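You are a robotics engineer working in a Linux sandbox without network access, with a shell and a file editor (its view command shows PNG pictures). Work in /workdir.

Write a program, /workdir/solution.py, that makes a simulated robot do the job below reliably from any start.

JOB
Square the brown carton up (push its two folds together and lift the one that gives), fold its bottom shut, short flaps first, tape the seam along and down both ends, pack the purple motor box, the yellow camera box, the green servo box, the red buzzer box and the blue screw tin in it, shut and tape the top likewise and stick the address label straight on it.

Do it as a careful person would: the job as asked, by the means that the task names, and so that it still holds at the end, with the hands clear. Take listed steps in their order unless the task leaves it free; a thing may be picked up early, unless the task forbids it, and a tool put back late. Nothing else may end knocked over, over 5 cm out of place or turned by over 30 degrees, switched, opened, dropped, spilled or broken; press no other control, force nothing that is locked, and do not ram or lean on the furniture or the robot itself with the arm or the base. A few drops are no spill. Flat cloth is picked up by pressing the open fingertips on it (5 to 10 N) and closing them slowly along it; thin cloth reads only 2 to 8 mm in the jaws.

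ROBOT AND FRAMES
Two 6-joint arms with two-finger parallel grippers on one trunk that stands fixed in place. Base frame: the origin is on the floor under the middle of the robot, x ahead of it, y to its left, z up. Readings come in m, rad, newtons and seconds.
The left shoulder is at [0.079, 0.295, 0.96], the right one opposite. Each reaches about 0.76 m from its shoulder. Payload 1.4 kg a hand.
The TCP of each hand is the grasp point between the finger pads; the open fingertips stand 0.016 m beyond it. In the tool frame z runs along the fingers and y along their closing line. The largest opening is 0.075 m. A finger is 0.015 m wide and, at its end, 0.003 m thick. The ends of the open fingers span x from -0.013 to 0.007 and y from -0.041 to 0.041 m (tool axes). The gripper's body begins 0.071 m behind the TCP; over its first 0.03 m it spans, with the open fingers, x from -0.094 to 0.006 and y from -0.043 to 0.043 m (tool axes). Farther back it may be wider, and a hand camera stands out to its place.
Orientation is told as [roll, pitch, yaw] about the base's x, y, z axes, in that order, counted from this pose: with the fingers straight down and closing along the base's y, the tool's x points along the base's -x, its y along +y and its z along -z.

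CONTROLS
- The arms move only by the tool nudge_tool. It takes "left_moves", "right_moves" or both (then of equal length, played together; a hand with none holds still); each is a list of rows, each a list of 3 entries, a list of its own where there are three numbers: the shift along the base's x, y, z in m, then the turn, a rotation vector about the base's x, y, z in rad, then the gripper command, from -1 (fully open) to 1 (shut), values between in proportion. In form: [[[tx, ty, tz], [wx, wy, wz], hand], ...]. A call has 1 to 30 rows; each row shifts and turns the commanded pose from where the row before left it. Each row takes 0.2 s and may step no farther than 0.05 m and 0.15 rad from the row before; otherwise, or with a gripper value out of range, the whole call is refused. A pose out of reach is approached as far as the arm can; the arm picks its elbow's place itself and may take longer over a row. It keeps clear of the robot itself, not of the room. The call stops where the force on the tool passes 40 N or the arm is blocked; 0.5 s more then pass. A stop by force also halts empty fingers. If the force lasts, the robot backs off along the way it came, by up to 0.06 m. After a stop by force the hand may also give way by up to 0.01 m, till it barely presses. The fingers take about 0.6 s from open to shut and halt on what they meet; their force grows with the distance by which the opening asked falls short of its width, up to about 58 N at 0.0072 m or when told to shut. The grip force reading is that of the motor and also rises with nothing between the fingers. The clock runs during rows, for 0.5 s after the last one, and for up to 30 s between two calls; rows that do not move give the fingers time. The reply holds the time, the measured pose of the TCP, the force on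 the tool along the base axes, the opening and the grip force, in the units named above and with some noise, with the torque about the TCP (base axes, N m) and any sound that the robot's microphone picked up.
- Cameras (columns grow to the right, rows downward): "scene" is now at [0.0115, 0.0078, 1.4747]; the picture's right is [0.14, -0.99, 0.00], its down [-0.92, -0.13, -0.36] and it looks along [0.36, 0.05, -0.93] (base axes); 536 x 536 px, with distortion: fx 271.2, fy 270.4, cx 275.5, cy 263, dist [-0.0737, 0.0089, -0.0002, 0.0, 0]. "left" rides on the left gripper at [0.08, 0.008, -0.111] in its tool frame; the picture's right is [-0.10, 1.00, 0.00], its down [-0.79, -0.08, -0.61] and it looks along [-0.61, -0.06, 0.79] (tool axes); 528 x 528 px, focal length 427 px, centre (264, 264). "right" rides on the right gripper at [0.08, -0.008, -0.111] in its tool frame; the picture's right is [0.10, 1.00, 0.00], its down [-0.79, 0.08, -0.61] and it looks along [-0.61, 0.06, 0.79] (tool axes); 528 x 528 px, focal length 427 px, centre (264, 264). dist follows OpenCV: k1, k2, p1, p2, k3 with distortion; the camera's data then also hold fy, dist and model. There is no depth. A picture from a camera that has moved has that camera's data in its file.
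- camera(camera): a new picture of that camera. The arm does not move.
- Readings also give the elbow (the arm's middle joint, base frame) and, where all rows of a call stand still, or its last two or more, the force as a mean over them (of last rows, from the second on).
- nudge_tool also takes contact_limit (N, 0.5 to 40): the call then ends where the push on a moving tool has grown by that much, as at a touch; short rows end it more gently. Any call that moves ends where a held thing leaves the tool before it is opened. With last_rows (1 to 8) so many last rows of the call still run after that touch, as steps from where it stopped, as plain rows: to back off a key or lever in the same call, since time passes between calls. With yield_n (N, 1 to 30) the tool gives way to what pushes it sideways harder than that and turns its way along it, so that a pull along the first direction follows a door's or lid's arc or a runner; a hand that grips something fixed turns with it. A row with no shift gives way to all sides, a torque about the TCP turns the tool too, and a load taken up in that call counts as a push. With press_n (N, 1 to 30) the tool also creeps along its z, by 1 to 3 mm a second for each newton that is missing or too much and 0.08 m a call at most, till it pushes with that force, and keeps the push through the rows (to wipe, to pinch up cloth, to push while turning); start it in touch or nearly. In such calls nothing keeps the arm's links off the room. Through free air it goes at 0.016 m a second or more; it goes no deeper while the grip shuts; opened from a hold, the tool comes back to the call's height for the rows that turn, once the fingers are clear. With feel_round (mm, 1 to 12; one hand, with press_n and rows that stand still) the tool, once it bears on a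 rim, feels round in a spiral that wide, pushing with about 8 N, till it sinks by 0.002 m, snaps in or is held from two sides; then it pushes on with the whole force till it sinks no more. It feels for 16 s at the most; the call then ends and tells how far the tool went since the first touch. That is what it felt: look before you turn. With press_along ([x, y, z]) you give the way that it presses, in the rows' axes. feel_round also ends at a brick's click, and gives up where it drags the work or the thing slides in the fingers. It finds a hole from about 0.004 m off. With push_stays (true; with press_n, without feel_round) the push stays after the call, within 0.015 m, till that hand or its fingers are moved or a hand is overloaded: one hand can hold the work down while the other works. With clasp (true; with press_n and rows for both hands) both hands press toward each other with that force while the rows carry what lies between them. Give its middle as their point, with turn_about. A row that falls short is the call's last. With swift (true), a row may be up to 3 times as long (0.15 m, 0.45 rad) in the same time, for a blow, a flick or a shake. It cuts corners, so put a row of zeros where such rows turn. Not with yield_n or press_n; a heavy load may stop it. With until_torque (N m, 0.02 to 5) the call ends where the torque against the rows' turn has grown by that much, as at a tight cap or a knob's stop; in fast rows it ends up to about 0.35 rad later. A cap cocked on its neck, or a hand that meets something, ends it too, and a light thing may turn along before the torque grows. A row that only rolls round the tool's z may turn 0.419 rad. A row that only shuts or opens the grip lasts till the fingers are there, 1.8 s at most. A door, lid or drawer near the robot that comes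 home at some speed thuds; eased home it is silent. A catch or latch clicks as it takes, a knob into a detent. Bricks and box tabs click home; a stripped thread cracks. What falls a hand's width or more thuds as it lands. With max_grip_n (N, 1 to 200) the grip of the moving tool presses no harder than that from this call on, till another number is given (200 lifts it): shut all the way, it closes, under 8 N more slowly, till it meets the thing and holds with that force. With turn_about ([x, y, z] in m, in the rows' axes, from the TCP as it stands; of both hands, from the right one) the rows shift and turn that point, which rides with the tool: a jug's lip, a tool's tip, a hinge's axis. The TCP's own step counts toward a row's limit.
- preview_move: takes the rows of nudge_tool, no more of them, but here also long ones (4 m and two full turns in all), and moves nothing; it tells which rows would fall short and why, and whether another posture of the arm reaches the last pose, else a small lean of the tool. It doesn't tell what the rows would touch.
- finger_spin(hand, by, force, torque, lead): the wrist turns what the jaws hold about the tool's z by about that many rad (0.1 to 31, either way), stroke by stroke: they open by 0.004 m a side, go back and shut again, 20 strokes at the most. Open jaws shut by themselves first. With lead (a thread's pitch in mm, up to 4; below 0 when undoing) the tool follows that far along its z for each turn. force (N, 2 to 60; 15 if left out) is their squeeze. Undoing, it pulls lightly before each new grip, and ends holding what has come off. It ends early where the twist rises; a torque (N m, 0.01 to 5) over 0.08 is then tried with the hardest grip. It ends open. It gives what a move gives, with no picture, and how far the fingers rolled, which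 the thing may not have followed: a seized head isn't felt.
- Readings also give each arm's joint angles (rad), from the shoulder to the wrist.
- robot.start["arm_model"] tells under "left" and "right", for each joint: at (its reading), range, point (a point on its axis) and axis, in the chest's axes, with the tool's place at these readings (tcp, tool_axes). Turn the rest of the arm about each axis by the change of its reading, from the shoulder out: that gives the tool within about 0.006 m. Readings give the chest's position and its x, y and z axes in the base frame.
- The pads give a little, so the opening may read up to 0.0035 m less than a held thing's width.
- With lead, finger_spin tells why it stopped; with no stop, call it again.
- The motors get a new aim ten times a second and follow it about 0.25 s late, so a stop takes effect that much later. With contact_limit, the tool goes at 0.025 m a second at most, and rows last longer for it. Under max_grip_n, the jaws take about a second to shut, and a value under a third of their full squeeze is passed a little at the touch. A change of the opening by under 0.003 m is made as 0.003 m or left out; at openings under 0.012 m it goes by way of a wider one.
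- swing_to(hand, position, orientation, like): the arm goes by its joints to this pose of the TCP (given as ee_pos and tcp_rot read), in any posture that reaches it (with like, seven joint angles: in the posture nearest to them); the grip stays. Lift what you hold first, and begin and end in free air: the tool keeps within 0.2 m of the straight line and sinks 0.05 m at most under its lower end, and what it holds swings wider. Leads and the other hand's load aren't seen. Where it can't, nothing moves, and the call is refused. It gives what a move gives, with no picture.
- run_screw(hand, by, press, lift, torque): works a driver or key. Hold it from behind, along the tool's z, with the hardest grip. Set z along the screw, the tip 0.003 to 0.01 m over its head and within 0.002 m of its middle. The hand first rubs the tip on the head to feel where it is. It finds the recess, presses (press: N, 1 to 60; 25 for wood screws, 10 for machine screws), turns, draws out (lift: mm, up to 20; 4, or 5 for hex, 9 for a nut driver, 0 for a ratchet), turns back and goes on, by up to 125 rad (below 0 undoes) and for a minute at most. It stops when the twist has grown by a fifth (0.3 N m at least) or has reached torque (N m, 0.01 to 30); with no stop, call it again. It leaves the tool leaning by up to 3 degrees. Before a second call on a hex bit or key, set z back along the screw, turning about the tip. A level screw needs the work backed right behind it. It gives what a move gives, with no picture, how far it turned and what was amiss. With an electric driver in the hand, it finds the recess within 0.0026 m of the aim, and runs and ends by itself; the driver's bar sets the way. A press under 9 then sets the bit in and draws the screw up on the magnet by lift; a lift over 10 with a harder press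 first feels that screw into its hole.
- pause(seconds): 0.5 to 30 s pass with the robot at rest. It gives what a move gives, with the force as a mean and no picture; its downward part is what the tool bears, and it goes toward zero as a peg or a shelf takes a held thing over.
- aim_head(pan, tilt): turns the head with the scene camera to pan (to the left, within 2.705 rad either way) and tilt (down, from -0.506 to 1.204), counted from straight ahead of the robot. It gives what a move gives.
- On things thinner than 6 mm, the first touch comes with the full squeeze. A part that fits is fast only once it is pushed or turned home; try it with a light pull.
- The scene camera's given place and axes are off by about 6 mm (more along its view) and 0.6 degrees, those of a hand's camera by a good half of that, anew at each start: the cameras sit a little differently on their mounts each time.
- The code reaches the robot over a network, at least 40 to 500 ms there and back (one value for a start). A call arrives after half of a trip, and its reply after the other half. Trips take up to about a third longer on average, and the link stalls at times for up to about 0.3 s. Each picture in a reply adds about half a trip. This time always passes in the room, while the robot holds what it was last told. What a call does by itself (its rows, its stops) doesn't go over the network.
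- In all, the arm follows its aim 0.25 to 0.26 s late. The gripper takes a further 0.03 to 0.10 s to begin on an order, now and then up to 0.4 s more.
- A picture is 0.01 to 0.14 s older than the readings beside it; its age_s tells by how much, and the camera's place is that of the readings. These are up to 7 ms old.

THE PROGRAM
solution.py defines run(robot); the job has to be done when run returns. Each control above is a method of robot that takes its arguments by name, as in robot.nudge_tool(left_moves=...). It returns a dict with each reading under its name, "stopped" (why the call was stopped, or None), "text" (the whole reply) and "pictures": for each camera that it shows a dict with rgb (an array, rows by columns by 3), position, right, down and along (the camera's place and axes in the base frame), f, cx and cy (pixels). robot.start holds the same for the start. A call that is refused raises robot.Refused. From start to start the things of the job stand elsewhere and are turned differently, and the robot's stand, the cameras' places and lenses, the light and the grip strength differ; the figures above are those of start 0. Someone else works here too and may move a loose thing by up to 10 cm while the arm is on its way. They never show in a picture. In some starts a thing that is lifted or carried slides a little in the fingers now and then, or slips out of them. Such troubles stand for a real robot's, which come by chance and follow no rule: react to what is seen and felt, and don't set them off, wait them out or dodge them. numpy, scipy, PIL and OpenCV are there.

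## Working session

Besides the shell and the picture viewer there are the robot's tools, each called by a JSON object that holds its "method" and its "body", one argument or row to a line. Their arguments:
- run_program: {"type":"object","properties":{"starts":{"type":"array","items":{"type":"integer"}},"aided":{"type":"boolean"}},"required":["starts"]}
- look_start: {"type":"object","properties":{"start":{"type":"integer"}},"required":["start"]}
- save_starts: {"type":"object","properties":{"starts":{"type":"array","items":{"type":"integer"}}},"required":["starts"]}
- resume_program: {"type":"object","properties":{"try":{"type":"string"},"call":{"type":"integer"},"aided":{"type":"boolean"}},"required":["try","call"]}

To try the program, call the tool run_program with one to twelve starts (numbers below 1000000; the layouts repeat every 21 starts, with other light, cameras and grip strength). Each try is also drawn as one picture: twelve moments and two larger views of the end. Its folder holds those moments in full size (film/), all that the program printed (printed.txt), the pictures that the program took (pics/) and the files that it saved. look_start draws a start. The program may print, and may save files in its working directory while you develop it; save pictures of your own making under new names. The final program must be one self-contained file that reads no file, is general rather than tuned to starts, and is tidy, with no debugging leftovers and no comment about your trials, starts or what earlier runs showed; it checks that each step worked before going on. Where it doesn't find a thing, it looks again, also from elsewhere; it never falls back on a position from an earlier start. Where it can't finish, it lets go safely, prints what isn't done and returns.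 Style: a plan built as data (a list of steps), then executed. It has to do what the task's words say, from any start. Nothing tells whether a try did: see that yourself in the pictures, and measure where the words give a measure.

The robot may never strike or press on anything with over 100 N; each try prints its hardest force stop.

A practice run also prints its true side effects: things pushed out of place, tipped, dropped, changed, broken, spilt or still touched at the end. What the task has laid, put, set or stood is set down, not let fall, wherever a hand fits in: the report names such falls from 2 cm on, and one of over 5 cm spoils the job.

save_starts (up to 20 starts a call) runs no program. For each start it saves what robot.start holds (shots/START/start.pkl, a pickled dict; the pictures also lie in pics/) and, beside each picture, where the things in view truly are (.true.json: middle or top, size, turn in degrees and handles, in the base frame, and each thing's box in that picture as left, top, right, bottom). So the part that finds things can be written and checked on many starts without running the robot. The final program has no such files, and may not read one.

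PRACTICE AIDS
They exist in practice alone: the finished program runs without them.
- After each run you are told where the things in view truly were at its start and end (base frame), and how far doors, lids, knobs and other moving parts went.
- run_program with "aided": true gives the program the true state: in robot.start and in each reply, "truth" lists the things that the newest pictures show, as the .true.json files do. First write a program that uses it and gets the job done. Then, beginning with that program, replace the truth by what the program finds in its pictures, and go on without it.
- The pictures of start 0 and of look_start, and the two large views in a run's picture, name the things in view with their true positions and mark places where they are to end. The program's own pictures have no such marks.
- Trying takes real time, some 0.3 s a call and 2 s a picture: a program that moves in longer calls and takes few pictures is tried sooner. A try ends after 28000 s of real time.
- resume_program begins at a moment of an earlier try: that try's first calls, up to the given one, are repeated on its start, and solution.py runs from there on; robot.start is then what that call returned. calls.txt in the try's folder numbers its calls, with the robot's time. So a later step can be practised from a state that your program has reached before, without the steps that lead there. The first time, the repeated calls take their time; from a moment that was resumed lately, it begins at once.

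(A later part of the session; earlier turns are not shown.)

```bash
cd /workdir; cat src/i_*.py; cat tail.py x.py build.py ed.py
```

```text
# ---------------------------------------------------------------------------------------------------------------------
# Moving the standing carton, folding its flaps and turning it over
# ---------------------------------------------------------------------------------------------------------------------

# Where the carton is best reached for a job, as (x, y, yaw), half the length and width that it needs there, and the
# part of that which has to be on the table.
Spot = namedtuple('Spot', 'place half foot', defaults=[HALF[:2]])
OPENING_SPOT = Spot(vec(0.47, 0.05, 90), vec(0.21, 0.125), vec(0.11, 0.14))
SHORT_FLAP_SPOT = Spot(vec(0.45, 0.03, 90), vec(0.135, 0.1))
TAPING_SPOT = Spot(vec(0.45, 0.0, 158), vec(0.15, 0.11))
PACKING_SPOT = Spot(vec(0.44, 0.03, 90), vec(0.17, 0.1))


def work_spot(cell, spot):
    """The nearest place to a spot where the carton stands well on the table and clear of other things."""
    shifts = grid(np.arange(-0.05, 0.1, 0.01), np.arange(-0.08, 0.09, 0.01), [0]).T
    middles, R = level(spot.place, TABLE + 0.04) + shifts, yawed(spot.place[2])
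    area = middles[:, None] + grid(*(np.linspace(-h, h, 9) for h in spot.half), [0]).T @ R.T
    corners = middles[:, None] + grid(*((-h, h) for h in spot.foot), [0]).T @ R.T
    cost = norm(shifts) + 5 * np.maximum(-0.004 - cell.world[BENCH].room(corners).min(1), 0)
    for name, thing in cell.world.things.items():
        if name not in (BENCH, CARTON):
            overlap = np.maximum(0.01 - box_gaps(area - 0.02 * Z * (name in SIZES), 0, thing.boxes()).min(1), 0)
            cost += overlap * (1.5 if name in SIZES else 10)
    return level(middles[cost.argmin()], spot.place[2])


def drag(cell, goal):
    """Pinches an upright flap and slides the carton to a place, or half way there."""
    carton, rig = cell.carton, cell.rig
    change, u = np.r_[goal[:2] - carton.place[:2], wrap(goal[2] - carton.place[2], 180)], np.linspace(0, 1, 7)
    fixed = cell.world.boxes(CARTON, BENCH, *SIZES)
    courses = [carton.place + change * np.stack([u ** k, u ** k, u ** (1 / k)], -1) for k in (1, 0.4, 2.5)]
    sweeps = [joined(*(carton.changed(place=place).balls(0.008) for place in course)) for course in courses]
    best = int(np.argmax([min(box_gaps(*sweep, fixed).min(), 0.01) for sweep in sweeps]))
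    cell.need_room(sweeps[best])
    pitch, turn, aside = options(range(-50, 51, 10), (1, -1), (0, -0.03, 0.03))
    candidates = []
    for stops, side in itertools.product(([0, 0, 1, 2, 3, 4, 5, 6, 6], [0, 0, 1, 2, 3, 3]), range(4)):
        flap, places = carton.boxes()[3 * side + 2], courses[best][stops]
        if abs(carton.flaps[1, side]) > 25:
            continue
        along, turns = flap.axes[:, 1], yawed(places[:, 2] - carton.place[2])
        point = flap.centre + flap.axes[:, 0] * (PINCH - FLAP / 2) + times(aside, along) - level(carton.place)
        p = level(places) + apply(turns, point)
        p[:, [0, -1]] += 0.055 * Z
        R = turns @ tool(leaning(along, pitch), times(turn, along))
        cost = 0.003 * np.abs(pitch) + 3 * np.abs(aside) + 0.5 * (pitch * turn > 25) + 0.5 * (len(stops) < 9)
        for hand in SIDE:
            choice = cell.choose(hand, (p, R), 0.05, cost, (CARTON,))
            candidates.append(choice._replace(index=places[-1]))
    choice = best_of(*candidates)
    hand, servo = choice.hand, Servo(rig)
    cell.travel(hand, choice.way[0], 0.05)
    way = cell.confirm(CARTON, choice.way[:2], 'scene') + choice.way[2:]
    servo.go({hand: way[0]})
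    servo.go({hand: way[1]}, step=0.015)
    if caught := rig.jaws(hand, 0, max_grip_n=200) > 0.001:
        cell.go({hand: [shifted(pose, servo.lead[hand]) for pose in way[2:-1]]}, step=0.012, turn=0.08)
        servo.go({hand: way[-2]})
        cell.expect(CARTON, place=choice.index)
    rig.jaws(hand, 0.04)
    rig.nudge(hand, 0.055 * Z)
    require(caught, 'the fingers missed the flap')


def slide_to(cell, spot):
    for attempt in range(5):
        cell.look(CARTON)
        carton, goal = cell.see_carton(skew=2, flaps=4), work_spot(cell, spot)
        slack = 1 + attempt / 4
        if norm(goal[:2] - carton.place[:2]) < 0.014 * slack and abs(wrap(goal[2] - carton.place[2], 180)) < 4 * slack:
            return
        drag(cell, goal)
    raise Trouble('the carton does not get to its place')


def away(normal):
    """The level direction along a wall that leads away from the robot."""
    along = np.cross(normal, Z)
    return along * np.sign(along[0])


def crease_short_flap(cell, hand):
    """One hand backs the opposite wall. The other folds the flap in with one finger and then squeezes it against its
    wall, so that it stays shut."""
    carton, rig, helper = cell.carton, cell.rig, OTHER[hand]
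    side, hinge, out = carton.side(Y * SIDE[hand])
    ahead, push = away(out), 0.012
    lean, pitch, turn = options((38, 29), (5, 20, 35, 45), (1, -1))
    wall = carton.side(-out)[1] - 0.012 * ahead - 0.025 * Z
    poses = at(wall - times(vec(0.04, CARD / 2 - push), out), tool(leaning(out, lean) + times(tan(pitch), ahead),
                                                                  times(turn, ahead)), 0.018 * Z)
    brace = best_of(cell.choose(helper, poses, 0, 0.002 * (pitch - lean), (CARTON,)))

    a, r = np.arange(0, 111, 10), 0.058
    inside = np.r_[-0.035, -0.02, r * sin(a) - 0.005 * cos(a), 0.045, 0.03, 0.013, 0.003, 0.05, 0.05]
    height = np.r_[r, r, r * cos(a) + 0.002 * sin(a), [-0.02] * 5, 0.035]
    widths = np.r_[[OPEN] * (len(a) + 2), 0.055, 0.035, 0.02, 0, OPEN, OPEN]
    high, low = options(range(0, 51, 5), range(0, 36, 5))
    R = tool(leaning(ahead, low + (high - low) * (height + 0.02) / (r + 0.02)), -ahead)
    poses = at(hinge - 0.012 * ahead + times(push - inside + widths / 2, out) + times(height, Z), R, TIP)
    cost = 0.002 * high + 0.005 * low + 0.002 * np.abs(high - low)
    fold = best_of(cell.choose(hand, poses, OPEN, cost, (CARTON,), other=brace.swept))

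    cell.travel(helper, brace.way[0], 0)
    cell.travel(hand, shifted(fold.way[0], 0.01 * out), OPEN)
    way = cell.confirm(CARTON, brace.way + [pose + (width,) for pose, width in zip(fold.way, widths)], 'scene')
    cell.go({helper: way[1]}, step=0.015)
    servo = Servo(rig, 0.02)
    try:
        for pose in way[3:-2]:
            servo.go({hand: pose}, hold=3 * (pose[2] == 0), max_grip_n=200)
    finally:
        rig.move({hand: shifted(way[-2], servo.lead[hand])}, 0.008, hold=1)
        rig.move({hand: way[-1]})
        rig.move({helper: way[0]})
    carton.flaps[1, side] = 92


def fold_bottom_short_flaps(cell):
    for hand in SIDE:
        for attempt in range(4):
            carton = cell.see_carton(skew=3, flaps=8)
            if carton.flaps[1, carton.side(Y * SIDE[hand])[0]] > 78:
                break
            require(attempt < 3, 'a short flap does not stay shut')
            if abs(wrap(carton.place[2] - SHORT_FLAP_SPOT.place[2], 180)) > 12:
                slide_to(cell, SHORT_FLAP_SPOT)
            crease_short_flap(cell, hand)


def plan_flap_pair(cell, angles, gaps, reach, face, axes, spot):
    """Waypoints for both hands' tips on the flaps to the left and right: at some angles, gaps and reaches from the
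    hinge, on the outer (1) or inner (-1) face. axes(out, ahead, pitch) gives the tool's axes."""
    choices, pitch = {}, options(range(0, 46, 5))[0]
    for hand in SIDE:
        _, hinge, out = cell.carton.side(Y * SIDE[hand])
        up, off = times(cos(angles), Z) - times(sin(angles), out), times(sin(angles), Z) + times(cos(angles), out)
        points = hinge + times(reach, up) + times(face * (CARD / 2 + gaps), off)
        R = axes(out, away(out), pitch)
        choices[hand] = best_of(cell.choose(hand, at(points, R, spot), 0, 0.005 * pitch, (CARTON,))).way
    return choices


def sweep_flap_pair(cell, ways, last, dwell=0):
    """Takes both hands through their waypoints: feeling its way up to the last one given, and briskly from there."""
    rig, count = cell.rig, len(ways['left'])
    for hand in SIDE:
        cell.travel(hand, ways[hand][0], 0)
    way = cell.confirm(CARTON, ways['left'] + ways['right'], 'scene')
    ways, servo = {'left': way[:count], 'right': way[count:]}, Servo(rig)
    for i in range(last + 1):
        if servo.go({hand: ways[hand][i] for hand in SIDE}) or (i > 1 and servo.worst() > 0.022):
            rig.move({hand: ways[hand][i::-1] for hand in SIDE}, 0.015)
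            raise Trouble('a flap jams')
    if dwell:
        rig.call('pause', seconds=dwell)
    cell.go({hand: ways[hand][last + 1:] for hand in SIDE}, step=0.015)


def expect_flap_pair(cell, angle):
    for hand in SIDE:
        cell.carton.flaps[1, cell.carton.side(Y * SIDE[hand])[0]] = angle


def flap_pair(cell):
    """The angles of the flaps to the left and right."""
    return vec(*(cell.carton.flaps[1, cell.carton.side(Y * SIDE[hand])[0]] for hand in SIDE))


def fold_long_flaps(cell):
    """Folds both long flaps down at once; they spring back half way."""
    for attempt in range(4):
        cell.see_carton(skew=1, flaps=10)
        if flap_pair(cell).min() > 42:
            return
        require(attempt < 3, 'the long flaps do not fold')
        first = min(flap_pair(cell).min(), 0)
        angles = np.r_[first, first, np.linspace(first, 90, 10), 94, 70, 50, 0]
        gaps = np.r_[0.038, 0.018, np.linspace(0.0025, 0.0005, 11), 0.011, 0.016, 0]
        ways = plan_flap_pair(cell, angles, gaps, np.r_[[0.058] * 15, 0.085], 1, lambda out, ahead, pitch: tool(
            leaning(-out, 33) + times(tan(pitch * np.interp(angles, (0, 94), (1, 0.7))), ahead), -ahead), TIP)
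        sweep_flap_pair(cell, ways, 12)
        expect_flap_pair(cell, 52)


def flare_short_flaps(cell):
    """Bends the top's short flaps outwards, out of the way of the packing hands."""
    for attempt in range(4):
        cell.see_carton(skew=1, flaps=10)
        if flap_pair(cell).max() < -22:
            return
        require(attempt < 3, 'the short flaps do not stay open')
        first = max(flap_pair(cell).max(), 0)
        angles = np.r_[first, first, np.linspace(first + 10, -70, 6), -50, -30, -20]
        ways = plan_flap_pair(cell, angles, np.r_[0.022, 0.022, np.zeros(9)], np.r_[0.095, [0.055] * 9, 0.1], -1,
                              lambda out, ahead, pitch: tool(leaning(-out, 30) + times(tan(pitch), ahead), out),
                              vec(0.006, 0, 0.016))
        sweep_flap_pair(cell, ways, 7)
        expect_flap_pair(cell, -33)


def fold_top_short_flaps(cell):
    """Folds both short flaps far into the carton and holds them there, so that they spring back no more than level."""
    for attempt in range(4):
        cell.see_carton(skew=1, flaps=10)
        if flap_pair(cell).min() > 77:
            return
        require(attempt < 3, 'the short flaps do not stay shut')
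        first = min(flap_pair(cell).min() - 5, 50)
        angles = np.r_[first, first, np.linspace(first, 128 + 5 * attempt, 13), 100, 80, 60, 40, 20]
        lean = np.interp(angles, (0, 100), (50, 29))
        ways = plan_flap_pair(cell, angles, np.r_[0.03, 0.015, np.zeros(17), 0.01], np.r_[0.07, [0.055] * 18, 0.07], 1,
                              lambda out, ahead, pitch: tool(leaning(-out, lean) + times(tan(pitch), ahead), out),
                              vec(-0.013, 0, 0.016))
        sweep_flap_pair(cell, ways, 14, 22)
        expect_flap_pair(cell, 82)


def turn_over(cell):
    """Both hands clamp the open flaps that the carton stands on between their fingertips, off its middle. Lifted, it
    swings over about that line, and is set down on its taped end."""
    cell.look(CARTON)
    carton, rig, corner = cell.carton, cell.rig, vec(0.006, 0, 0.016)
    left = carton.side(Y)[2]
    ahead, pivot = away(left), vec(0.04, 0, -0.088)
    turns = vec(0, 5, 10, 20, 30, 40, 50, 60, 70, 80, 90, 100, 110, 120, 131, 140, 150, 155, 160, 165, 170, 175, 180)
    swing = about(-Y, turns)
    rise = np.maximum(*(apply(swing, pivot + vec(HALF[0], 0, z))[:, 2] for z in (LONG_HINGE + FLAP, -HALF[2] + 0.001)))
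    forth = apply(swing, pivot + 0.012 * Z)[:, 0] + np.interp(turns, (0, 90, 140, 165, 180), (0, 0.02, 0.03, -0.01, -0.01))
    line = level(carton.place, TABLE) + times(forth, ahead) + times(rise + np.interp(turns, (131, 150, 155), (0, 0.015, 0)), Z)
    line = np.vstack([line[0] + 0.02 * Z, line[0], line, line[-1], line[-1] + 0.05 * Z])
    gaps = np.r_[0.025, 0.008, np.zeros(len(turns)), 0.03, 0.035]
    cell.need_room(joined(carton.balls(0.006), carton.changed(place=carton.place + 0.025 * ahead).balls(0.006)))
    ways, (pitch, lean) = {}, options((40, 30, 50), (35, 28))
    for hand in SIDE:
        out = left * SIDE[hand]
        R = tool(leaning(-out, lean) + times(tan(pitch), ahead), -ahead)
        poses = at(line + times(HALF[1] + 0.002 + gaps, out), R, corner)
        ways[hand] = best_of(cell.choose(hand, poses, 0, 0.005 * np.abs(pitch - 40) - 0.01 * lean, (CARTON,), room=0.008)).way
    for hand in SIDE:
        cell.travel(hand, ways[hand][0], 0)
    way = cell.confirm(CARTON, ways['left'] + ways['right'], 'scene')
    ways, servo = {'left': way[:len(line)], 'right': way[len(line):]}, Servo(rig)
    servo.go({hand: ways[hand][1] for hand in SIDE})
    lead = {hand: servo.lead[hand] / 2 for hand in SIDE}
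    for stage in np.split(np.arange(2, len(turns) + 2), (1, 3, 5, 7, 9, 11, 13, 15, 17, 19, 21, 22)):
        cell.go({hand: [rig.arms[hand].pressing(shifted(ways[hand][i], lead[hand]), 7 * SIDE[hand] * left, corner)
                        for i in stage] for hand in SIDE}, step=0.01)
        for hand in SIDE:
            miss = rig.pose(hand)[0] - ways[hand][stage[-1]][0]
            lead[hand] = np.clip(lead[hand] - 0.6 * (miss - left * (miss @ left)) * (stage[0] > 2), -0.02, 0.02)
    cell.go({hand: ways[hand][-2:] for hand in SIDE}, step=0.008)
    cell.expect(CARTON, place=carton.place + ahead * (forth[-1] + pivot[0]), flaps=np.array([[90.0] * 4, [0.0] * 4]))
    cell.see_carton(3, 1, 6)



# ===== development tail (not part of the final program) =====
import pickle, sys, time, traceback
np.set_printoptions(precision=3, suppress=True, linewidth=200)
class Proxy:
    def __init__(s, robot): s.robot, s.start, s.n, s.truth, s.log = robot, robot.start, 0, {}, open('log.txt', 'w'); s.note(robot.start)
    def note(s, r):
        if r.get('truth') and r.get('pictures'): s.last = r['truth']; s.truth.update({t['name']: t for t in r['truth']})
    def tip(s, h, r):
        if not CELL[0]: return ''
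        g = CELL[0].rig; g.reply.update(r); return ','.join(f'{v:.1f}' for v in (g.place_of(h) - Z * TABLE) * 1000)
    def __getattr__(s, k):
        def f(**a):
            st = [f'{x.name}:{x.lineno}' for x in traceback.extract_stack()[:-1] if x.filename.endswith('solution.py') and x.name not in ('run', 'carry_out', 'call', 'move', '<lambda>', '<listcomp>', 'go', 'picture', 'pictures', 'nudge', 'jaws')][-2:]
            r = getattr(s.robot, k)(**a); s.n += 1; s.note(r)
            x = {q: v for q, v in r.items() if 'heard' in q or 'reach' in q}
            F = ' '.join(f"{h[0]}F{np.round(r[h+'_ft_force']).astype(int)} o{r[h+'_opening']*1000:.1f} {s.tip(h, r)}" for h in SIDE if h + '_moves' in a)
            print(s.n, f"{r.get('clock',0):.0f}", a.get('camera', k if k != 'nudge_tool' else len(a.get('left_moves') or a['right_moves'])), '/'.join(st), F, (r.get('stopped') or '')[:60], x or '', file=s.log, flush=True)
            if (r.get('stopped') and 'contact_limit' not in a) or x: print('   !', s.n, st[-2:], (r.get('stopped') or '')[:70], str(list(x.values()))[:90] if x else '')
            return r
        return f
def carton_true(T):
    A = []; B = []; W = {'front': (-Y * 0.0765, X), 'back': (Y * 0.0765, -X), 'left': (X * 0.112, Y), 'right': (-X * 0.112, -Y)}
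    for t in T:
        n = t['name'].split()
        if n[0] != 'brown' or len(n) < 4 or n[2] not in W: continue
        c, ax = W[n[2]]
        if n[3] == 'wall': a = c; b = t['centre']; ax = -Z
        else: s = -1 if n[3] == 'bottom' else 1; a = c + Z * s * (0.045 if n[2] in ('front', 'back') else 0.042); b = t['pivot']; ax = -s * ax
        for k in (-0.06, 0.06): A.append(a + k * ax); B.append(np.array(b) + k * np.array(t['axis']))
    if len(A) < 4: return None
    A = np.array(A); B = np.array(B); R = Rotation.align_vectors(B - B.mean(0), A - A.mean(0))[0].as_matrix()
    return B.mean(0) - R @ A.mean(0), R
def tell(cell, look=False):
    P = cell.rig.robot; c = cell.world.things.get(CARTON)
    if look: cell.rig.call('camera', camera='scene')
    s = '' if not c else f'mine {c.place[0]:.3f},{c.place[1]:.3f},{c.place[2]:.0f} sk{c.skew:.0f} fl{c.flaps[1].round().astype(int)}'
    if P.truth:
        f = carton_true(P.last); t = P.truth['brown carton']
        if c and c.lying or not f: s += f" | true {t['centre'][:2]} {t['yaw']+180:.0f}"
        else: s += f" | true {f[0][0]:.3f},{f[0][1]:.3f},{f[0][2]:.3f},{bearing(f[1][:,0]):.0f} up{f[1][2,2]:.2f}"
        s += ' ' + ' '.join(f"{''.join(w[0] for w in t['name'][13:].split()[:2]).upper()}{t['now']:.0f}" for t in sorted(P.last, key=lambda t: t['name'][-9:]) if 'now' in t and abs(t['now']) > 0.5)
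    return s
class Loader(pickle.Unpickler):
    def find_class(s, m, n): return globals()[n] if n in globals() and isinstance(globals()[n], type) and m == __name__ else super().find_class(m, n)
class Saver(pickle.Pickler):
    def persistent_id(s, o): return 'robot' if isinstance(o, Proxy) else None
def save(cell, name):
    cell.rig.reply.pop('pictures', None)
    with open(f'{name}.pkl', 'wb') as f: Saver(f).dump((cell, cell.rig.robot.n, cell.rig.robot.truth))
_Trouble_init = Trouble.__init__
def _ti(s, *a):
    _Trouble_init(s, *a); print('   T', CELL[0].rig.robot.n, a[0][:70], [f'{x.name}:{x.lineno}' for x in traceback.extract_stack()[:-1] if x.filename.endswith('solution.py') and x.name not in ('run', 'carry_out', 'require', '__init__', 'best_of')][-3:])
Trouble.__init__ = _ti
CELL = [None]
def run(robot):
    P = Proxy(robot); sys.modules.setdefault(__name__, type(sys)(__name__)).__dict__.update(globals())
    if RESUME:
        L = Loader(open('/workdir/runs/' + RESUME + '.pkl', 'rb')); L.persistent_load = lambda i: P
        cell, P.n, P.truth = L.load(); cell.rig.reply.update(robot.start); P.last = list(P.truth.values())
    else: cell = Cell(P)
    CELL[0] = cell
    if 'before' in globals(): before(cell)
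    for i, step in enumerate(PLAN):
        if not FIRST <= i <= LAST: continue
        t0 = time.process_time(); why = carry_out(cell, step)
        print(f"[{i}] c{P.n} {cell.rig.reply['clock']:.0f}s cpu{time.process_time()-t0:.0f} {step.text[:22]}: {tell(cell)}", flush=True)
        if why: print('FAILED', why); save(cell, 'fail'); break
        save(cell, f's{i}')
    if 'after' in globals(): after(cell)
_sc=Cell.see_carton
def _see(s,*a,**k):
    r=_sc(s,*a,**k); print('   see',s.rig.robot.n,tell(s)); return r
Cell.see_carton=_see
"""build.py final | build.py FIRST LAST [RESUME] ; extra dev code in x.py"""
import sys,mods,os,re
s=mods.source(); a=sys.argv[1:]
if a[0]!='final':
    s+=open('/workdir/tail.py').read()+f"FIRST,LAST,RESUME={a[0]},{a[1]},{a[2] if len(a)>2 else None!r}\n"+open('/workdir/x.py').read()
    if len(a)>2:
        d,n=a[2].split('/'); print([l[:40] for l in open(f'/workdir/runs/{d}/printed.txt') if l.startswith(f'[{n[1:]}]')])
open('/workdir/solution.py','w').write(s); compile(s,'s','exec')
import glob
def sub(f,a,b,n=1):
    f=glob.glob('/workdir/src/'+f+'*')[0]; s=open(f).read(); assert s.count(a)==n,(f,a[:60],s.count(a)); open(f,'w').write(s.replace(a,b))
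def setdef(f,name,new):
    """replace a top-level def/class"""
    import re
    f=glob.glob('/workdir/src/'+f+'*')[0]; s=open(f).read(); m=re.search(r'^(def|class) '+name+r'\b.*?(?=^\S|\Z)',s,re.S|re.M); assert m,name
    tail=m.group(0)[len(m.group(0).rstrip('\n')):]; open(f,'w').write(s[:m.start()]+new.strip('\n')+tail+s[m.end():])
```

```bash
cd /workdir; cat src/j_*.py src/l_*.py
```

```text
# ---------------------------------------------------------------------------------------------------------------------
# Picking the things up, setting them aside and packing them
# ---------------------------------------------------------------------------------------------------------------------

# The hand that packs a thing, its place in the carton (to the left, ahead) and how far the hand may lean there. The
# places leave room for the short flaps to be folded far in.
Slot = namedtuple('Slot', 'hand left ahead leans')
SLOTS = {TIN: Slot('right', 0.085, 0, (36, 50)), RED: Slot('left', -0.068, 0, (25, 40)),
         GREEN: Slot('right', 0.030, 0.027, (12, 25)), YELLOW: Slot('right', -0.014, 0.027, (5, 12)),
         PURPLE: Slot('left', -0.005, -0.028, (5, 15))}
FLOOR = TABLE + 0.0065
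Grasp = namedtuple('Grasp', 'choice facing pitch width depth')


def grasps(item, crosswise=True):
    """Ways to take a thing from above: groups of (facing, pitch, width between the jaws, depth along the facing)."""
    pitches = range(0, 56, 5)
    if item.round:
        return [(*options(range(0, 360, 15), pitches), *item.size[:2])]
    groups = [(*options(item.place[2] + vec(90, 270), pitches), *item.size[:2])]
    return groups + [(*options(item.place[2] + vec(0, 180), pitches), *item.size[1::-1])] * crosswise


def grasp_poses(item, facing, pitch, heights):
    point = level(item.place, TABLE + max(item.size[2] - 0.012, 0.02)) + times(heights + 0 * pitch, Z)
    return point, tool(leaning(heading(facing), pitch), -heading(facing))


def plan_grasp(cell, name):
    """The best grasp from which a thing can be lowered into its slot."""
    item, slot, found = cell.world[name], SLOTS[name], []
    for (facing, pitch, width, depth), slack in itertools.product(grasps(item, name != RED), (0.02, 0.013)):
        mismatch = np.abs(pitch - np.clip(pitch, *slot.leans))
        cost = 0.006 * mismatch + 0.001 * np.abs(pitch - np.mean(slot.leans)) + 9 * (mismatch > 25) - 15 * slack
        choice = cell.choose(slot.hand, grasp_poses(item, facing, pitch, vec(0.06, 0.03, 0)), width + slack, cost,
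                             (name, BENCH), room=0.008)
        if choice.way and mismatch[choice.index] <= 25:
            found.append(Grasp(choice, facing[choice.index, 0], pitch[choice.index, 0], width + slack, depth))
    return max(found, key=lambda grasp: grasp.choice.score, default=None)


def pick(cell, name, hand, way, width):
    """Takes a thing by way of three waypoints and lifts it. Returns its pose in the tool frame."""
    rig, servo = cell.rig, Servo(cell.rig)
    cell.travel(hand, way[0], width)
    way = cell.confirm(name, way, hand, 'scene')
    for pose in way[1], way[2], way[2]:
        require(not servo.go({hand: pose}, step=0.015), f'the hand met something beside the {name}')
    item = cell.world[name]
    if np.abs(rig.jaws(hand, 0, max_grip_n=20) - item.size).min() > 0.006:
        rig.jaws(hand, width)
        rig.move({hand: way[0]}, 0.02)
        raise Trouble(f'the fingers missed the {name}')
    (p, R), (centre, axes) = rig.pose(hand), item.pose()
    spot = (centre - p) @ R * vec(1, 0, 1)
    cell.load[hand] = np.array([np.r_[spot, norm(item.size) / 2 - 0.008]])
    cell.world.things.pop(name)
    cell.notes[hand] = name, item, rig.opening(hand)
    carry(cell, hand, lambda: cell.go({hand: way[0]}, step=0.02))
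    return spot, R.T @ axes


def carry(cell, hand, move):
    """Makes a move with a thing in the hand. A thing that is lost on the way is looked for afresh."""
    name, item, width = cell.notes[hand]
    try:
        move()
    finally:
        if cell.rig.opening(hand) < width - 0.008:
            cell.load[hand], cell.world.things[name] = NO_LOAD, item
            del cell.notes[hand]
            cell.rig.take_over(hand)
            raise Trouble(f'the {name} slipped out of the fingers')


def let_go(cell, hand, way, lead):
    """Opens the jaws a little and takes the hand back along some waypoints."""
    cell.rig.jaws(hand, cell.notes.pop(hand)[2] + 0.012)
    cell.load[hand] = NO_LOAD
    cell.go({hand: [shifted(pose, lead) for pose in way]}, step=0.02)


def free_places(cell, name, keep_out):
    """Places on the table for a thing, the best first: near, clear of all else, and outside the work's area."""
    item, world = cell.world[name], cell.world
    points = grid(np.arange(0.28, 0.66, 0.015), np.arange(-0.5, 0.5, 0.015), [TABLE + item.height]).T
    points = points[(world[BENCH].room(points) > 0.035) & (norm(points - item.pose()[0]) < 0.3)]
    gap = box_gaps(points[:, None], 0.03, world.boxes(name, BENCH)).min(1)
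    if keep_out:
        gap = np.minimum(gap, (norm(points[:, None] - keep_out[0]) - keep_out[1]).min(1) - 0.022)
    middle = level(work_spot(cell, TAPING_SPOT), points[0, 2])
    cost = (0.3 * norm(points - item.pose()[0]) + 2 * np.maximum(0.04 - gap, 0)
            + 2 * np.maximum(0.21 - norm(points - middle), 0)
            + np.maximum(0.04 - box_gaps(points[:, None], 0.03, cell.notes.get('reserved', BODY)).min(1), 0))
    return points[gap > 0.012][np.argsort(cost[gap > 0.012])]


def set_aside(cell, name, keep_out=None):
    """Moves a thing to a free place, turned so that it can be packed from there."""
    item, world, home = cell.world[name], cell.world, cell.rig.arms[SLOTS[name].hand].home
    blocked = None
    for point in free_places(cell, name, keep_out)[:120:3]:
        moved = item.changed(place=level(point, bearing(point - home) + 90))
        cell.world = world.having({name: moved})
        later = plan_grasp(cell, name)
        cell.world = world
        if not later or later.choice.blockers:
            continue
        found, period = [], 180 if item.size[0] > item.size[1] else 90
        for (facing, pitch, width, _), hand, slack in itertools.product(grasps(item), SIDE, (0.02, 0.013)):
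            turn = wrap(moved.place[2] - item.place[2], period) * (not item.round)
            poses = zip(grasp_poses(item, facing, pitch, vec(0.06, 0.03, 0)),
                        grasp_poses(moved, facing + turn, pitch, vec(0.06, 0.02, 0.001)))
            poses = [np.concatenate([np.broadcast_to(part, (len(pitch), 3) + part.shape[2:]) for part in pair], 1)
                     for pair in poses]
            choice = cell.choose(hand, poses, width + slack, 0.002 * pitch - 15 * slack, (name, BENCH), room=0.008)
            found.append((choice, width + slack))
        choice, width = max(found, key=lambda pair: pair[0].score)
        if choice.way and not choice.blockers:
            break
        blocked = blocked or choice.blockers and choice
    else:
        raise InTheWay(blocked.blockers, blocked.swept) if blocked else Trouble(f'there is no place for the {name}')
    hand, way, servo = choice.hand, choice.way, Servo(cell.rig)
    pick(cell, name, hand, way[:3], width)
    carry(cell, hand, lambda: cell.travel(hand, way[3]))
    carry(cell, hand, lambda: [servo.go({hand: pose}, step=0.015) for pose in way[3:]])
    let_go(cell, hand, way[4:2:-1], servo.lead[hand])
    cell.world.things[name] = moved


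def plan_descent(cell, name, grasp, held):
    """Waypoints that lower a thing, held at some pose in the tool frame, into its slot."""
    slot, item, carton = SLOTS[name], cell.notes[SLOTS[name].hand][1], cell.carton
    left = carton.side(Y)[2]
    ahead, inwards = away(left), -left * SIDE[slot.hand]
    lean, extra = options(np.linspace(*slot.leans, 4), range(0, 41, 8))
    u = vec(1, 0.75, 0.5, 0.25, 0.1, 0)
    R = about(np.cross(-Z, ahead), 7 * slot.ahead / 0.027) @ tool(leaning(inwards, lean), -inwards)
    corners = held[0] + grid(*((-h, h) for h in item.size / 2 * (0.85, 0.85, 1) ** np.int_(item.round))).T @ held[1].T
    drop = apply(R[:, :, None], corners)[..., 2].min(-1)
    middle = level(carton.place) + left * slot.left + ahead * slot.ahead
    p = level(middle - apply(R, held[0])) + times(FLOOR + 0.001 - drop, Z)
    p = p + times(u, 0.165 * Z - 0.6 * slot.ahead * ahead)
    R = about(np.cross(heading(bearing(middle - cell.rig.arms[slot.hand].home)), Z), extra * np.maximum(2 * u - 1, 0)) @ R
    load, cell.load[slot.hand] = cell.load[slot.hand], NO_LOAD
    choice = cell.choose(slot.hand, (p, R), cell.notes[slot.hand][2] + 0.004, 0.006 * np.abs(lean - grasp.pitch)
                         + 0.002 * extra, (CARTON, BENCH), [plate._replace(half=plate.half - 0.004) for plate in
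                                                            carton.boxes()], room=0.008)
    cell.load[slot.hand] = load
    return best_of(choice).way


def in_carton(cell, name, pictures):
    """Whether pictures show a thing's colour inside the carton."""
    item, (p, R) = Item(name), cell.carton.pose()
    points = level(p, FLOOR + 0.8 * item.size[2]) + grid(np.arange(-0.104, 0.105, 0.004),
                                                         np.arange(-0.068, 0.069, 0.004), [0]).T @ R.T
    for picture in pictures:
        shown = points[sample(picture.likeness(item.colour) * picture.clear, picture.project(points)[:, None])[:, 0] > 0.5]
        for plate in cell.carton.solids():
            shown = shown[entry(plate.corners, picture.p, shown - picture.p) > 1]
        if len(shown) * 0.004 ** 2 > 0.15 * item.area:
            return True
    return False


def pack(cell, name):
    rig, hand = cell.rig, SLOTS[name].hand
    cell.look(CARTON)
    if not in_carton(cell, name, cell.pictures('scene')):
        cell.look(name)
        if not (grasp := plan_grasp(cell, name)):
            set_aside(cell, name)
            cell.look(name)
            require(grasp := plan_grasp(cell, name), f'the {name} cannot be taken')
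        held = pick(cell, name, hand, best_of(grasp.choice).way, grasp.width)
        way, servo, item = plan_descent(cell, name, grasp, held), Servo(rig), cell.notes[hand][1]
        carry(cell, hand, lambda: cell.travel(hand, way[0]))
        carry(cell, hand, lambda: [servo.go({hand: pose}, step=0.015) for pose in way])
        let_go(cell, hand, way[-2::-1], servo.lead[hand])
        if not in_carton(cell, name, cell.pictures(hand, 'scene')):
            cell.park()
            if not in_carton(cell, name, [cell.view(hand, cell.carton.pose()[0], -Z + 0.2 * X, 0.3)]):
                cell.world.things[name] = item
                raise Trouble(f'the {name} is not in the carton')
    cell.world.things.pop(name, None)


# ---------------------------------------------------------------------------------------------------------------------
# The label
# ---------------------------------------------------------------------------------------------------------------------

LABEL_BITE = 0.018                                      # how far the fingertips reach over the label's free end
LABEL_ASIDE = 0.033                                     # from the seam to the label's middle


def label_axes(ahead, slope, swing, turn):
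    """Tool axes with the jaws above and below a label that slopes down ahead; the fingers are swung in its plane."""
    down, across = times(cos(slope), ahead) - times(sin(slope), Z), np.cross(Z, ahead)
    return tool(times(cos(swing), down) + times(sin(swing), across),
                times(turn * cos(swing), across) - times(turn * sin(swing), down))


def plan_label(cell):
    """Waypoints for the left hand to pull the label off the feeder and to lay it on the carton."""
    (centre, A), carton = cell.world[FEEDER].pose(), cell.carton
    inwards, ahead = -A[:, 0], carton.side(X)[2]
    slope, swing, turn, side = options((20, 28, 36), range(-60, 61, 15), (-1, 1), (1, -1))
    s = LABEL_BITE - LABEL[0] / 2 - vec(0.058, 0.038, 0.023, 0.01, 0, 0.002, 0.01, 0.023, 0.038, 0.048)
    z = vec(0.005, 0, 0, 0, 0, 0.012, 0.03, 0.055, 0.08, 0.12)
    taking = at(centre + times(s, inwards) + times(z, Z), label_axes(inwards, slope, swing, turn), TIP)
    z = vec(0.1, 0.08, 0.068, 0.055, 0.04, 0.025, 0.014, 0.007)
    s = np.r_[[-0.02] * 3, LABEL[0] / 2 - np.sqrt((LABEL[0] - LABEL_BITE) ** 2 - z[3:] ** 2)]
    s, z = np.r_[s, s[-1] - vec(0.008, 0.016, 0.025, 0.04, 0.06)], np.r_[z, 0.0146, 0.016, 0.018, 0.021, 0.05]
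    middle = carton.pose()[0] + HALF[2] * Z + times(side * LABEL_ASIDE, np.cross(Z, ahead))
    laying = at(middle + times(s, ahead) + times(z, Z), label_axes(ahead, np.maximum(slope - 6, 22), swing, turn), TIP)
    poses = [np.concatenate([np.broadcast_to(part, taking[0].shape[:1] + (count,) + part.shape[2:])
                             for part, count in zip(pair, (10, len(s)))], 1) for pair in zip(taking, laying)]
    top = Box(*carton.pose(), HALF - 0.024 * Z)
    cost = 0.01 * slope + 0.003 * np.abs(swing) + 0.03 * (turn - side)
    choice = best_of(cell.choose('left', poses, 0.03, cost, (FEEDER, CARTON), [top]))
    return choice.way[:10], choice.way[10:], middle[choice.index, 0], ahead


def plan_wipe(cell, middle, ahead, holding):
    """Waypoints for the right fingertips to press the label on, from its far part to the end that was held."""
    arm = cell.rig.arms['left']
    pitch, swing, turn = options((20, 30, 40), range(0, 360, 30), (1, -1))
    R = tool(leaning(heading(swing), pitch), times(turn, np.cross(Z, ahead)))
    poses = at(middle + times(vec(0.035, 0.035, 0.035, 0), ahead) + times(vec(0.03, 0.008, 0, 0), Z), R, TIP + 0.002 * Z)
    top = Box(*cell.carton.pose(), HALF - 0.014 * Z)
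    return best_of(cell.choose('right', poses, 0, 0.003 * pitch, (CARTON,), [top],
                               arm.balls(arm.joints(*holding), hand_balls(0.014)), 0.02)).way


def stick_label(cell):
    """The left hand lays the label down, far end first; the right one presses it on before the left one lets go."""
    cell.look(CARTON, FEEDER)
    rig, servo = cell.rig, Servo(cell.rig)
    taking, laying, middle, ahead = plan_label(cell)
    over, close, far, halfway = plan_wipe(cell, middle, ahead, laying[7])
    cell.travel('left', taking[0], 0.032)
    taking = cell.confirm(FEEDER, taking, 'left', 'scene')
    for pose in taking[:5]:
        servo.go({'left': pose})
    rig.jaws('left', 0, max_grip_n=200)
    for pose in taking[5:]:
        servo.go({'left': pose})
    cell.expect(FEEDER, loaded=False)
    R = laying[0][1]
    cell.load['left'] = np.array([np.r_[TIP + (s * ahead + y * np.cross(Z, ahead) + z * Z) @ R, 0.02]
                                  for y in (-0.02, 0.02) for s, z in ((0.02, -0.012), (0.06, -0.045))])
    cell.travel('left', laying[0])
    cell.load['left'], servo = NO_LOAD, Servo(rig)
    for pose in laying[1:8]:
        servo.go({'left': pose})
    cell.travel('right', over, 0)
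    wiping = Servo(rig)
    wiping.go({'right': close})

    def wipe(pose):
        pressing = rig.arms['right'].pressing(shifted(pose, level(wiping.lead['right'])), 6 * Z)
        cell.go({'right': pressing}, step=0.006, hold=1)

    wipe(far)
    wipe(halfway)
    rig.jaws('left', 0.014)
    for pose in laying[8:]:
        servo.go({'left': pose})
    cell.park('left')
    wipe(shifted(halfway, -0.05 * ahead))
    cell.go({'right': shifted(halfway, 0.04 * Z - 0.05 * ahead)})
    cell.park()
```

```bash
cd /workdir; cat src/k_*.py
```

```text
# ---------------------------------------------------------------------------------------------------------------------
# The tape gun
# ---------------------------------------------------------------------------------------------------------------------

# The gun is moved about with the hand's camera towards its handle's end, but taping needs the camera towards the
# nose. The wrist can only take it that way once it has been laid down crosswise.
Grip = namedtuple('Grip', 'spot axes')                  # the TCP and the tool's axes in the gun's frame
GUN_WEIGHT, GUN_MIDDLE = 5.0, vec(0.02, 0, 0)
GUN_DROOP = vec(0.02, 0.0067, 0.0148, 0.461, 0.491, 0.762), vec(0.002, 0.008, 0.047)
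GRIP_GIVE = 1 / 33                                      # rad per N m that the gun turns in the jaws
HANDLE = 0.0217


def gun_grip(camera_side, pitch=20):
    return Grip(vec(-0.06, -0.017, -0.003), tool(leaning(X, pitch), camera_side * X))


def hand_on_gun(p, R, grip):
    return p + apply(R, grip.spot), R @ grip.axes


def hold_gun(cell, grip):
    cell.notes['grip'] = grip
    cell.load['right'] = np.c_[(GUN_BALLS[:, :3] - grip.spot) @ grip.axes, GUN_BALLS[:, 3]]
    cell.rig.arms['right'].payload = GUN_WEIGHT, (GUN_MIDDLE - grip.spot) @ grip.axes
    cell.rig.renew_aim('right')


def drop_gun(cell, gun):
    del cell.notes['grip']
    cell.load['right'], cell.rig.arms['right'].payload, cell.world.things[GUN] = NO_LOAD, (0.0, np.zeros(3)), gun
    cell.rig.renew_aim('right')


def held_gun(cell):
    """The pose of the gun in the hand."""
    (p, R), grip = cell.rig.pose('right'), cell.notes['grip']
    return at(p, R @ grip.axes.T, grip.spot)


def check_gun(cell):
    if cell.rig.opening('right') < HANDLE / 2:
        p, R = held_gun(cell)
        drop_gun(cell, Gun(level(p, bearing(R[:, 0]))))
        cell.rig.take_over('right')
        raise Trouble('the tape gun slipped out of the fingers')


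def measure_grip(cell, *cameras):
    """Finds how the gun sits in the jaws."""
    check_gun(cell)
    (p, R), grip, screens = cell.rig.pose('right'), cell.notes['grip'], cell.world.screens()
    pictures = [cell.rig.picture(camera) for camera in cameras]

    def changed(values):
        return Grip(grip.spot + values[:3], spin(values[3:]) @ grip.axes)

    def stage(values):
        return gun_solids(*at(p, R @ changed(values).axes.T, changed(values).spot)) + screens, pictures

    result = fit(stage, np.zeros(6), vec(0.006, 0.002, 0.006, 0.03, 0.09, 0.02), (1, 0.5, 0.2), (3, 2, 1.2))
    require(result.match > 0.7 * GOOD_MATCH, 'the tape gun is not to be made out in the hand')
    hold_gun(cell, changed(result.values))


def gun_command(cell, pose, force=np.zeros(3)):
    """The command under which the hand with the gun rests at a pose while the roller is pushed with a force."""
    arm, grip = cell.rig.arms['right'], cell.notes['grip']
    q = arm.joints(*pose)
    require(np.isfinite(q).all(), 'a pose is out of reach')
    droop = GUN_DROOP[0] * arm.torques(q, GUN_DROOP[1] @ grip.axes, -Z)
    return arm.pose(q - droop - JOINT_GIVE * arm.torques(q, (ROLLER - grip.spot) @ grip.axes, force))


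def gun_ways(gun, grip, heights):
    p, R = hand_on_gun(*gun.pose(), grip)
    return p + times(heights, Z), np.broadcast_to(R, (len(heights), 3, 3))


def take_gun(cell, grips):
    """Takes the gun by its handle, with the best of some grips, and lifts it."""
    cell.look(GUN)
    rig, gun, servo = cell.rig, cell.world[GUN], Servo(cell.rig)
    poses = [np.array(part) for part in zip(*(gun_ways(gun, grip, vec(0.07, 0.035, 0)) for grip in grips))]
    choice = best_of(cell.choose('right', poses, 0.05, 0.02 * np.arange(len(grips)), (GUN, BENCH)))
    cell.travel('right', choice.way[0], 0.05)
    way = cell.confirm(GUN, choice.way, 'right', 'scene')
    for pose in way[1], way[2], way[2]:
        servo.go({'right': pose}, step=0.02)
    if abs(rig.jaws('right', 0, max_grip_n=200) - HANDLE) > 0.005:
        rig.jaws('right', 0.05)
        rig.move({'right': way[0]})
        raise Trouble('the fingers missed the tape gun')
    cell.notes.setdefault('gun home', cell.world[GUN])
    cell.world.things.pop(GUN)
    hold_gun(cell, grips[choice.index])
    rig.move({'right': shifted(way[2], 0.1 * Z)}, 0.02, hold=1)
    measure_grip(cell, 'right', 'scene')


def lay_gun(cell, gun):
    rig, servo = cell.rig, Servo(cell.rig)
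    way = [gun_command(cell, pose) for pose in zip(*gun_ways(gun, cell.notes['grip'], vec(0.09, 0.03, 0.003)))]
    try:
        cell.travel('right', way[0])
    finally:
        check_gun(cell)
    measure_grip(cell, 'right', 'scene')
    way = list(zip(*gun_ways(gun, cell.notes['grip'], vec(0.04, 0.015, 0.001))))
    for pose in way:
        rig.move({'right': gun_command(cell, shifted(pose, servo.lead['right']))}, 0.012, hold=1)
        servo.lead['right'] -= 0.8 * (rig.pose('right')[0] - pose[0])
    rig.jaws('right', 0.05)
    drop_gun(cell, gun)
    cell.go({'right': shifted(way[-1], 0.08 * Z)}, step=0.025)


def crosswise_place(cell, home):
    """A place near its home where the gun can lie crosswise, in reach of both grips and out of the work's way."""
    world, arm = cell.world, cell.rig.arms['right']
    x, y, yaw = grid(np.arange(0.36, 0.62, 0.02), np.arange(-0.42, -0.24, 0.015), range(55, 111, 6))
    R = yawed(yaw)
    p = np.stack([x, y, 0 * x + TABLE + Gun.height], -1) - R @ ROLL
    margin = np.min([arm.reach(shifted(hand_on_gun(p, R, gun_grip(side)), z * Z)) for side in (1, -1) for z in (0, 0.1)], 0)
    support = np.minimum(world[BENCH].room(p + R @ ROLL) - 0.06, world[BENCH].room(p + R @ ROLLER) - 0.01)
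    centres = p[:, None] + GUN_BALLS[:, :3] @ np.swapaxes(R, 1, 2)
    middle = level(work_spot(cell, TAPING_SPOT), p[0, 2])
    cost = (3 * np.maximum(0.25 - margin, 0) + 9 * (margin < 0.06) + 9 * (support < 0)
            + 8 * np.maximum(0.2 - norm(centres - middle).min(1), 0) + 0.2 * norm(p - home.pose()[0]))
    for name in set(world.things) - {BENCH, GUN, CARTON}:
        gap = box_gaps(centres, GUN_BALLS[:, 3], world[name].boxes()).min(1)
        cost += (gap < 0.008) * (0.5 if name in SIZES else 9) + 4 * np.clip(0.04 - gap, 0, 0.04)
    require(cost.min() < 9, 'there is no place to lay the tape gun crosswise')
    return Gun(level(p[cost.argmin()], yaw[cost.argmin()]))


def carrying_grips():
    return [gun_grip(-1, pitch) for pitch in (20, 30, 10)]


def taping_grips():
    return [gun_grip(1, pitch) for pitch in (20, 15)]


def lay_gun_crosswise(cell):
    cell.look(GUN)
    if abs(wrap(cell.world[GUN].place[2] - 80)) > 35:
        gun = crosswise_place(cell, cell.world[GUN])
        cell.notes['reserved'] = gun.boxes()
        cell.need_room(gun.balls(0.015))
        take_gun(cell, carrying_grips())
        lay_gun(cell, gun)


def put_gun_back(cell):
    home = cell.notes['gun home']
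    for attempt in range(4):
        cell.look(GUN)
        error = cell.world[GUN].place - home.place
        if norm(error[:2]) < 0.025 and abs(wrap(error[2])) < 12:
            return
        require(attempt < 3, 'the tape gun does not get back to its place')
        take_gun(cell, carrying_grips())
        lay_gun(cell, home)


class Roller:
    """Guides the gun's roller in the middle plane of the carton and follows the faces that it feels. A point of its
    path is (s, z, tilt): along the seam towards the robot and up from the carton's middle, and the handle's slope."""

    def __init__(self, cell):
        self.cell, self.lead = cell, np.zeros(3)
        self.middle, self.along = cell.carton.pose()[0], cell.carton.side(-X)[2]

    def axes(self, tilt):
        nose, back = -cos(tilt) * self.along - sin(tilt) * Z, cos(tilt) * Z - sin(tilt) * self.along
        return np.array([nose, back, np.cross(nose, back)]).T

    def pose(self, s, z, tilt, shift=0.0):
        point, R = self.middle + s * self.along + z * Z + shift, self.axes(tilt)
        return hand_on_gun(point - R @ ROLLER, R, self.cell.notes['grip'])

    def give(self, tilt, force):
        """How far the roller yields to a force as the gun turns in the jaws."""
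        R = self.axes(tilt)
        lever = R @ (ROLLER - self.cell.notes['grip'].spot)
        return np.cross(R[:, 2], lever) * (R[:, 2] @ np.cross(lever, force)) * GRIP_GIVE

    def felt(self, normal):
        """The force on the roller, from how far the joints trail their command."""
        rig, grip, arm = self.cell.rig, self.cell.notes['grip'], self.cell.rig.arms['right']
        q, trust = rig.joints('right'), 1 / vec(2, 4, 4, 10, 10, 10)
        trail = q - arm.joints(*rig.aim['right']) - GUN_DROOP[0] * arm.torques(q, GUN_DROOP[1] @ grip.axes, -Z)
        per_newton = JOINT_GIVE * arm.torques(q, (ROLLER - grip.spot) @ grip.axes, normal) * trust
        return per_newton @ (trail * trust) / (per_newton @ per_newton)

    def go(self, s, z, tilt, face=0, force=0.0, left=None):
        """Moves to a point, pressing on a face: -90 is the far wall, 0 the top and 90 the near wall."""
        cell, normal = self.cell, self.along * sin(face) + Z * cos(face)
        pose = self.pose(s, z, tilt, self.lead - self.give(tilt, normal * force))
        try:
            cell.go({'right': gun_command(cell, pose, normal * force), **({'left': left} if left else {})},
                    step=0.008, turn=0.05)
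        finally:
            check_gun(cell)
        p, R = held_gun(cell)
        miss = p + R @ ROLLER - (self.middle + s * self.along + z * Z)
        miss += self.give(tilt, normal * self.felt(normal)) if force else 0
        depth = normal * (normal @ miss) * (force > 0)
        self.lead = np.clip(self.lead - 0.6 * (miss - depth), -0.015, 0.015)
        if force >= 3:
            self.middle = self.middle + 0.7 * depth
            require(norm(miss) < 0.018, 'the roller has lost the carton')

    def round_edge(self, s, faces, tilt):
        for face in faces:
            self.go(s + 0.0135 * sin(face), 0.047 + 0.0135 * cos(face), tilt)

    def sweep(self, points):
        """The balls of the right arm and the gun at some points of the path."""
        arm = self.cell.rig.arms['right']
        q = np.array([arm.joints(*self.pose(*point)) for point in points])
        require(arm.margin(q).min() > 0, 'the tape gun cannot reach the whole seam')
        return joined(arm.balls(q, self.cell.hand('right')))


LEG = 0.006                                             # the roller's height on the walls at the ends of the tape
FAR_WALL = [(-0.147, 0.015, 78), (-0.124, LEG, 78), (-0.103, 0.06, 76)]
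NEAR_WALL = [(0.1, 0.058, 42), (0.124, 0.047, 40), (0.124, LEG, 38), (0.13, LEG, 62), (0.165, LEG, 62)]


def plan_flap_hold(cell, roller):
    """Waypoints for the left jaws to press both long flaps down, astride the seam."""
    s, pitch = options((0.03, 0.045, 0.06), (30, 20, 40))
    heights, widths = vec(0.115, 0.1, 0.085, 0.07, 0.058, 0.05, 0.047), vec(55, 55, 55, 47.5, 41.5, 37.5, 36) / 1000
    poses = at(roller.middle + times(s, roller.along) + times(heights, Z),
               tool(leaning(-roller.along, pitch), roller.along), vec(0.003, 0, 0.016))
    choice = best_of(cell.choose('left', poses, 0.055, 3 * s + 0.005 * np.abs(pitch - 30), (CARTON,),
                                 other=roller.sweep(FAR_WALL)))
    return [pose + (width,) for pose, width in zip(choice.way, widths)]


def plan_top_hold(cell, roller):
    """Waypoints for the left fingertips to press on the top, clear of the gun at the near wall."""
    arm, left = cell.rig.arms['left'], np.cross(roller.along, Z)
    s, pitch, swing, roll = options((-0.05, -0.03), range(10, 51, 10), range(-100, 1, 20), range(0, 360, 30))
    R = tool(leaning(yawed(swing) @ -roller.along, pitch), yawed(roll) @ roller.along)
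    poses = at(roller.middle + times(s, roller.along) + 0.035 * left + times(HALF[2] + vec(0.03, 0.008, 0), Z), R, 0.018 * Z)
    points, axes, p, _ = arm.chain(arm.joints(poses[0][:, -1], R[:, 0]))
    twist = np.nan_to_num(norm((np.cross(p[:, None] - points, Z) * axes).sum(-1)[:, 3:]))
    top = Box(roller.middle, yawed(bearing(roller.along)), HALF - 0.014 * Z)
    return best_of(cell.choose('left', poses, 0, 1.5 * twist, (CARTON,), [top], roller.sweep(NEAR_WALL))).way


def run_tape(cell):
    """Rolls the tape up the far wall, along the seam and down the near wall, and cuts it there."""
    rig, roller, left_arm = cell.rig, Roller(cell), cell.rig.arms['left']
    along, press = roller.along, 4.5
    hold, pressed = plan_flap_hold(cell, roller), 0.018 * Z
    cell.travel('right', gun_command(cell, roller.pose(*FAR_WALL[0])))
    roller.go(-0.142, LEG, 78)
    measure_grip(cell, 'right', 'scene')
    cell.travel('left', hold[0])
    servo = Servo(rig)
    for pose in hold[:-1]:
        servo.go({'left': pose})
    down = shifted(hold[-1], level(servo.lead['left']))
    cell.go({'left': left_arm.pressing(down, 16 * Z, pressed)}, step=0.005, turn=0.03, hold=2)
    expect_flap_pair(cell, 90)
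    cell.measure_carton(cell.pictures('scene', 'left', 'right'), 0.5)
    roller.middle = cell.carton.pose()[0]

    roller.go(-0.135, LEG, 78)
    roller.go(-0.128, LEG, 78)
    roller.go(-0.124, LEG, 78, -90, 1)
    roller.go(-0.124, LEG, 78, -90, press, left_arm.pressing(down, 16 * Z + 3.5 * along, pressed))
    for z in (0.016, 0.026, 0.036, 0.04):
        roller.go(-0.124, z, 78, -90, press)
    roller.go(-0.126, 0.04, 78, left=left_arm.pressing(down, 10 * Z, pressed))
    roller.round_edge(-HALF[0], (-90, -45, 0), 77)
    roller.go(-0.103, 0.059, 76)
    for s, force in ((-0.103, 2), (-0.103, press), (-0.095, press)):
        roller.go(s, 0.057, 76, 0, force)

    cell.go({'left': down}, step=0.008)
    aside = 0.025 * Z + 0.11 * np.cross(along, Z) + 0.04 * along
    cell.go({'left': [shifted(down, 0.02 * Z), shifted(down[:2], aside) + (0,)]}, step=0.02)
    for s in (-0.07, -0.04, -0.01, 0.02, 0.05, 0.08, 0.092):
        roller.go(s, 0.057, np.interp(s, (-0.1, 0.1), (74, 43)), 0, press)

    over, close, down = plan_top_hold(cell, roller)
    cell.travel('left', over, 0)
    servo = Servo(rig)
    servo.go({'left': close})
    down = shifted(down, level(servo.lead['left']))
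    cell.go({'left': down}, step=0.01)
    cell.go({'left': left_arm.pressing(down, 18 * Z, pressed)}, step=0.005, turn=0.03, hold=2)
    roller.go(0.103, 0.057, 41, 0, press)
    roller.go(0.103, 0.06, 41)
    roller.round_edge(HALF[0], (0, 45, 90), 38)
    roller.go(0.127, 0.037, 38)
    roller.go(0.124, 0.037, 38, 90, 1.5)
    roller.go(0.124, 0.037, 38, 90, press, left_arm.pressing(down, 18 * Z - 3 * along, pressed))
    for z in (0.026, 0.016, LEG):
        roller.go(0.124, z, 38, 90, press)
    for s, tilt in ((0.124, 46), (0.125, 54), (0.13, 62)):
        roller.go(s, LEG, tilt, 90, 2.9)
    cell.go({'right': shifted(rig.aim['right'], 0.04 * along), 'left': left_arm.pressing(down, 10 * Z, pressed)}, step=0.01)
    cell.go({'left': [down, over]}, step=0.01)


def tape_seam(cell):
    cell.look(CARTON, GUN)
    cell.see_carton(0.5, 0, 6)
    rest = cell.world[GUN]
    take_gun(cell, taping_grips())
    run_tape(cell)
    cell.park('left')
    lay_gun(cell, rest)
    cell.see_carton(1.5, 0, 10)
    require(flap_pair(cell).min() > 80, 'the tape does not hold the flaps')
    cell.carton.flaps[1] = 90
```

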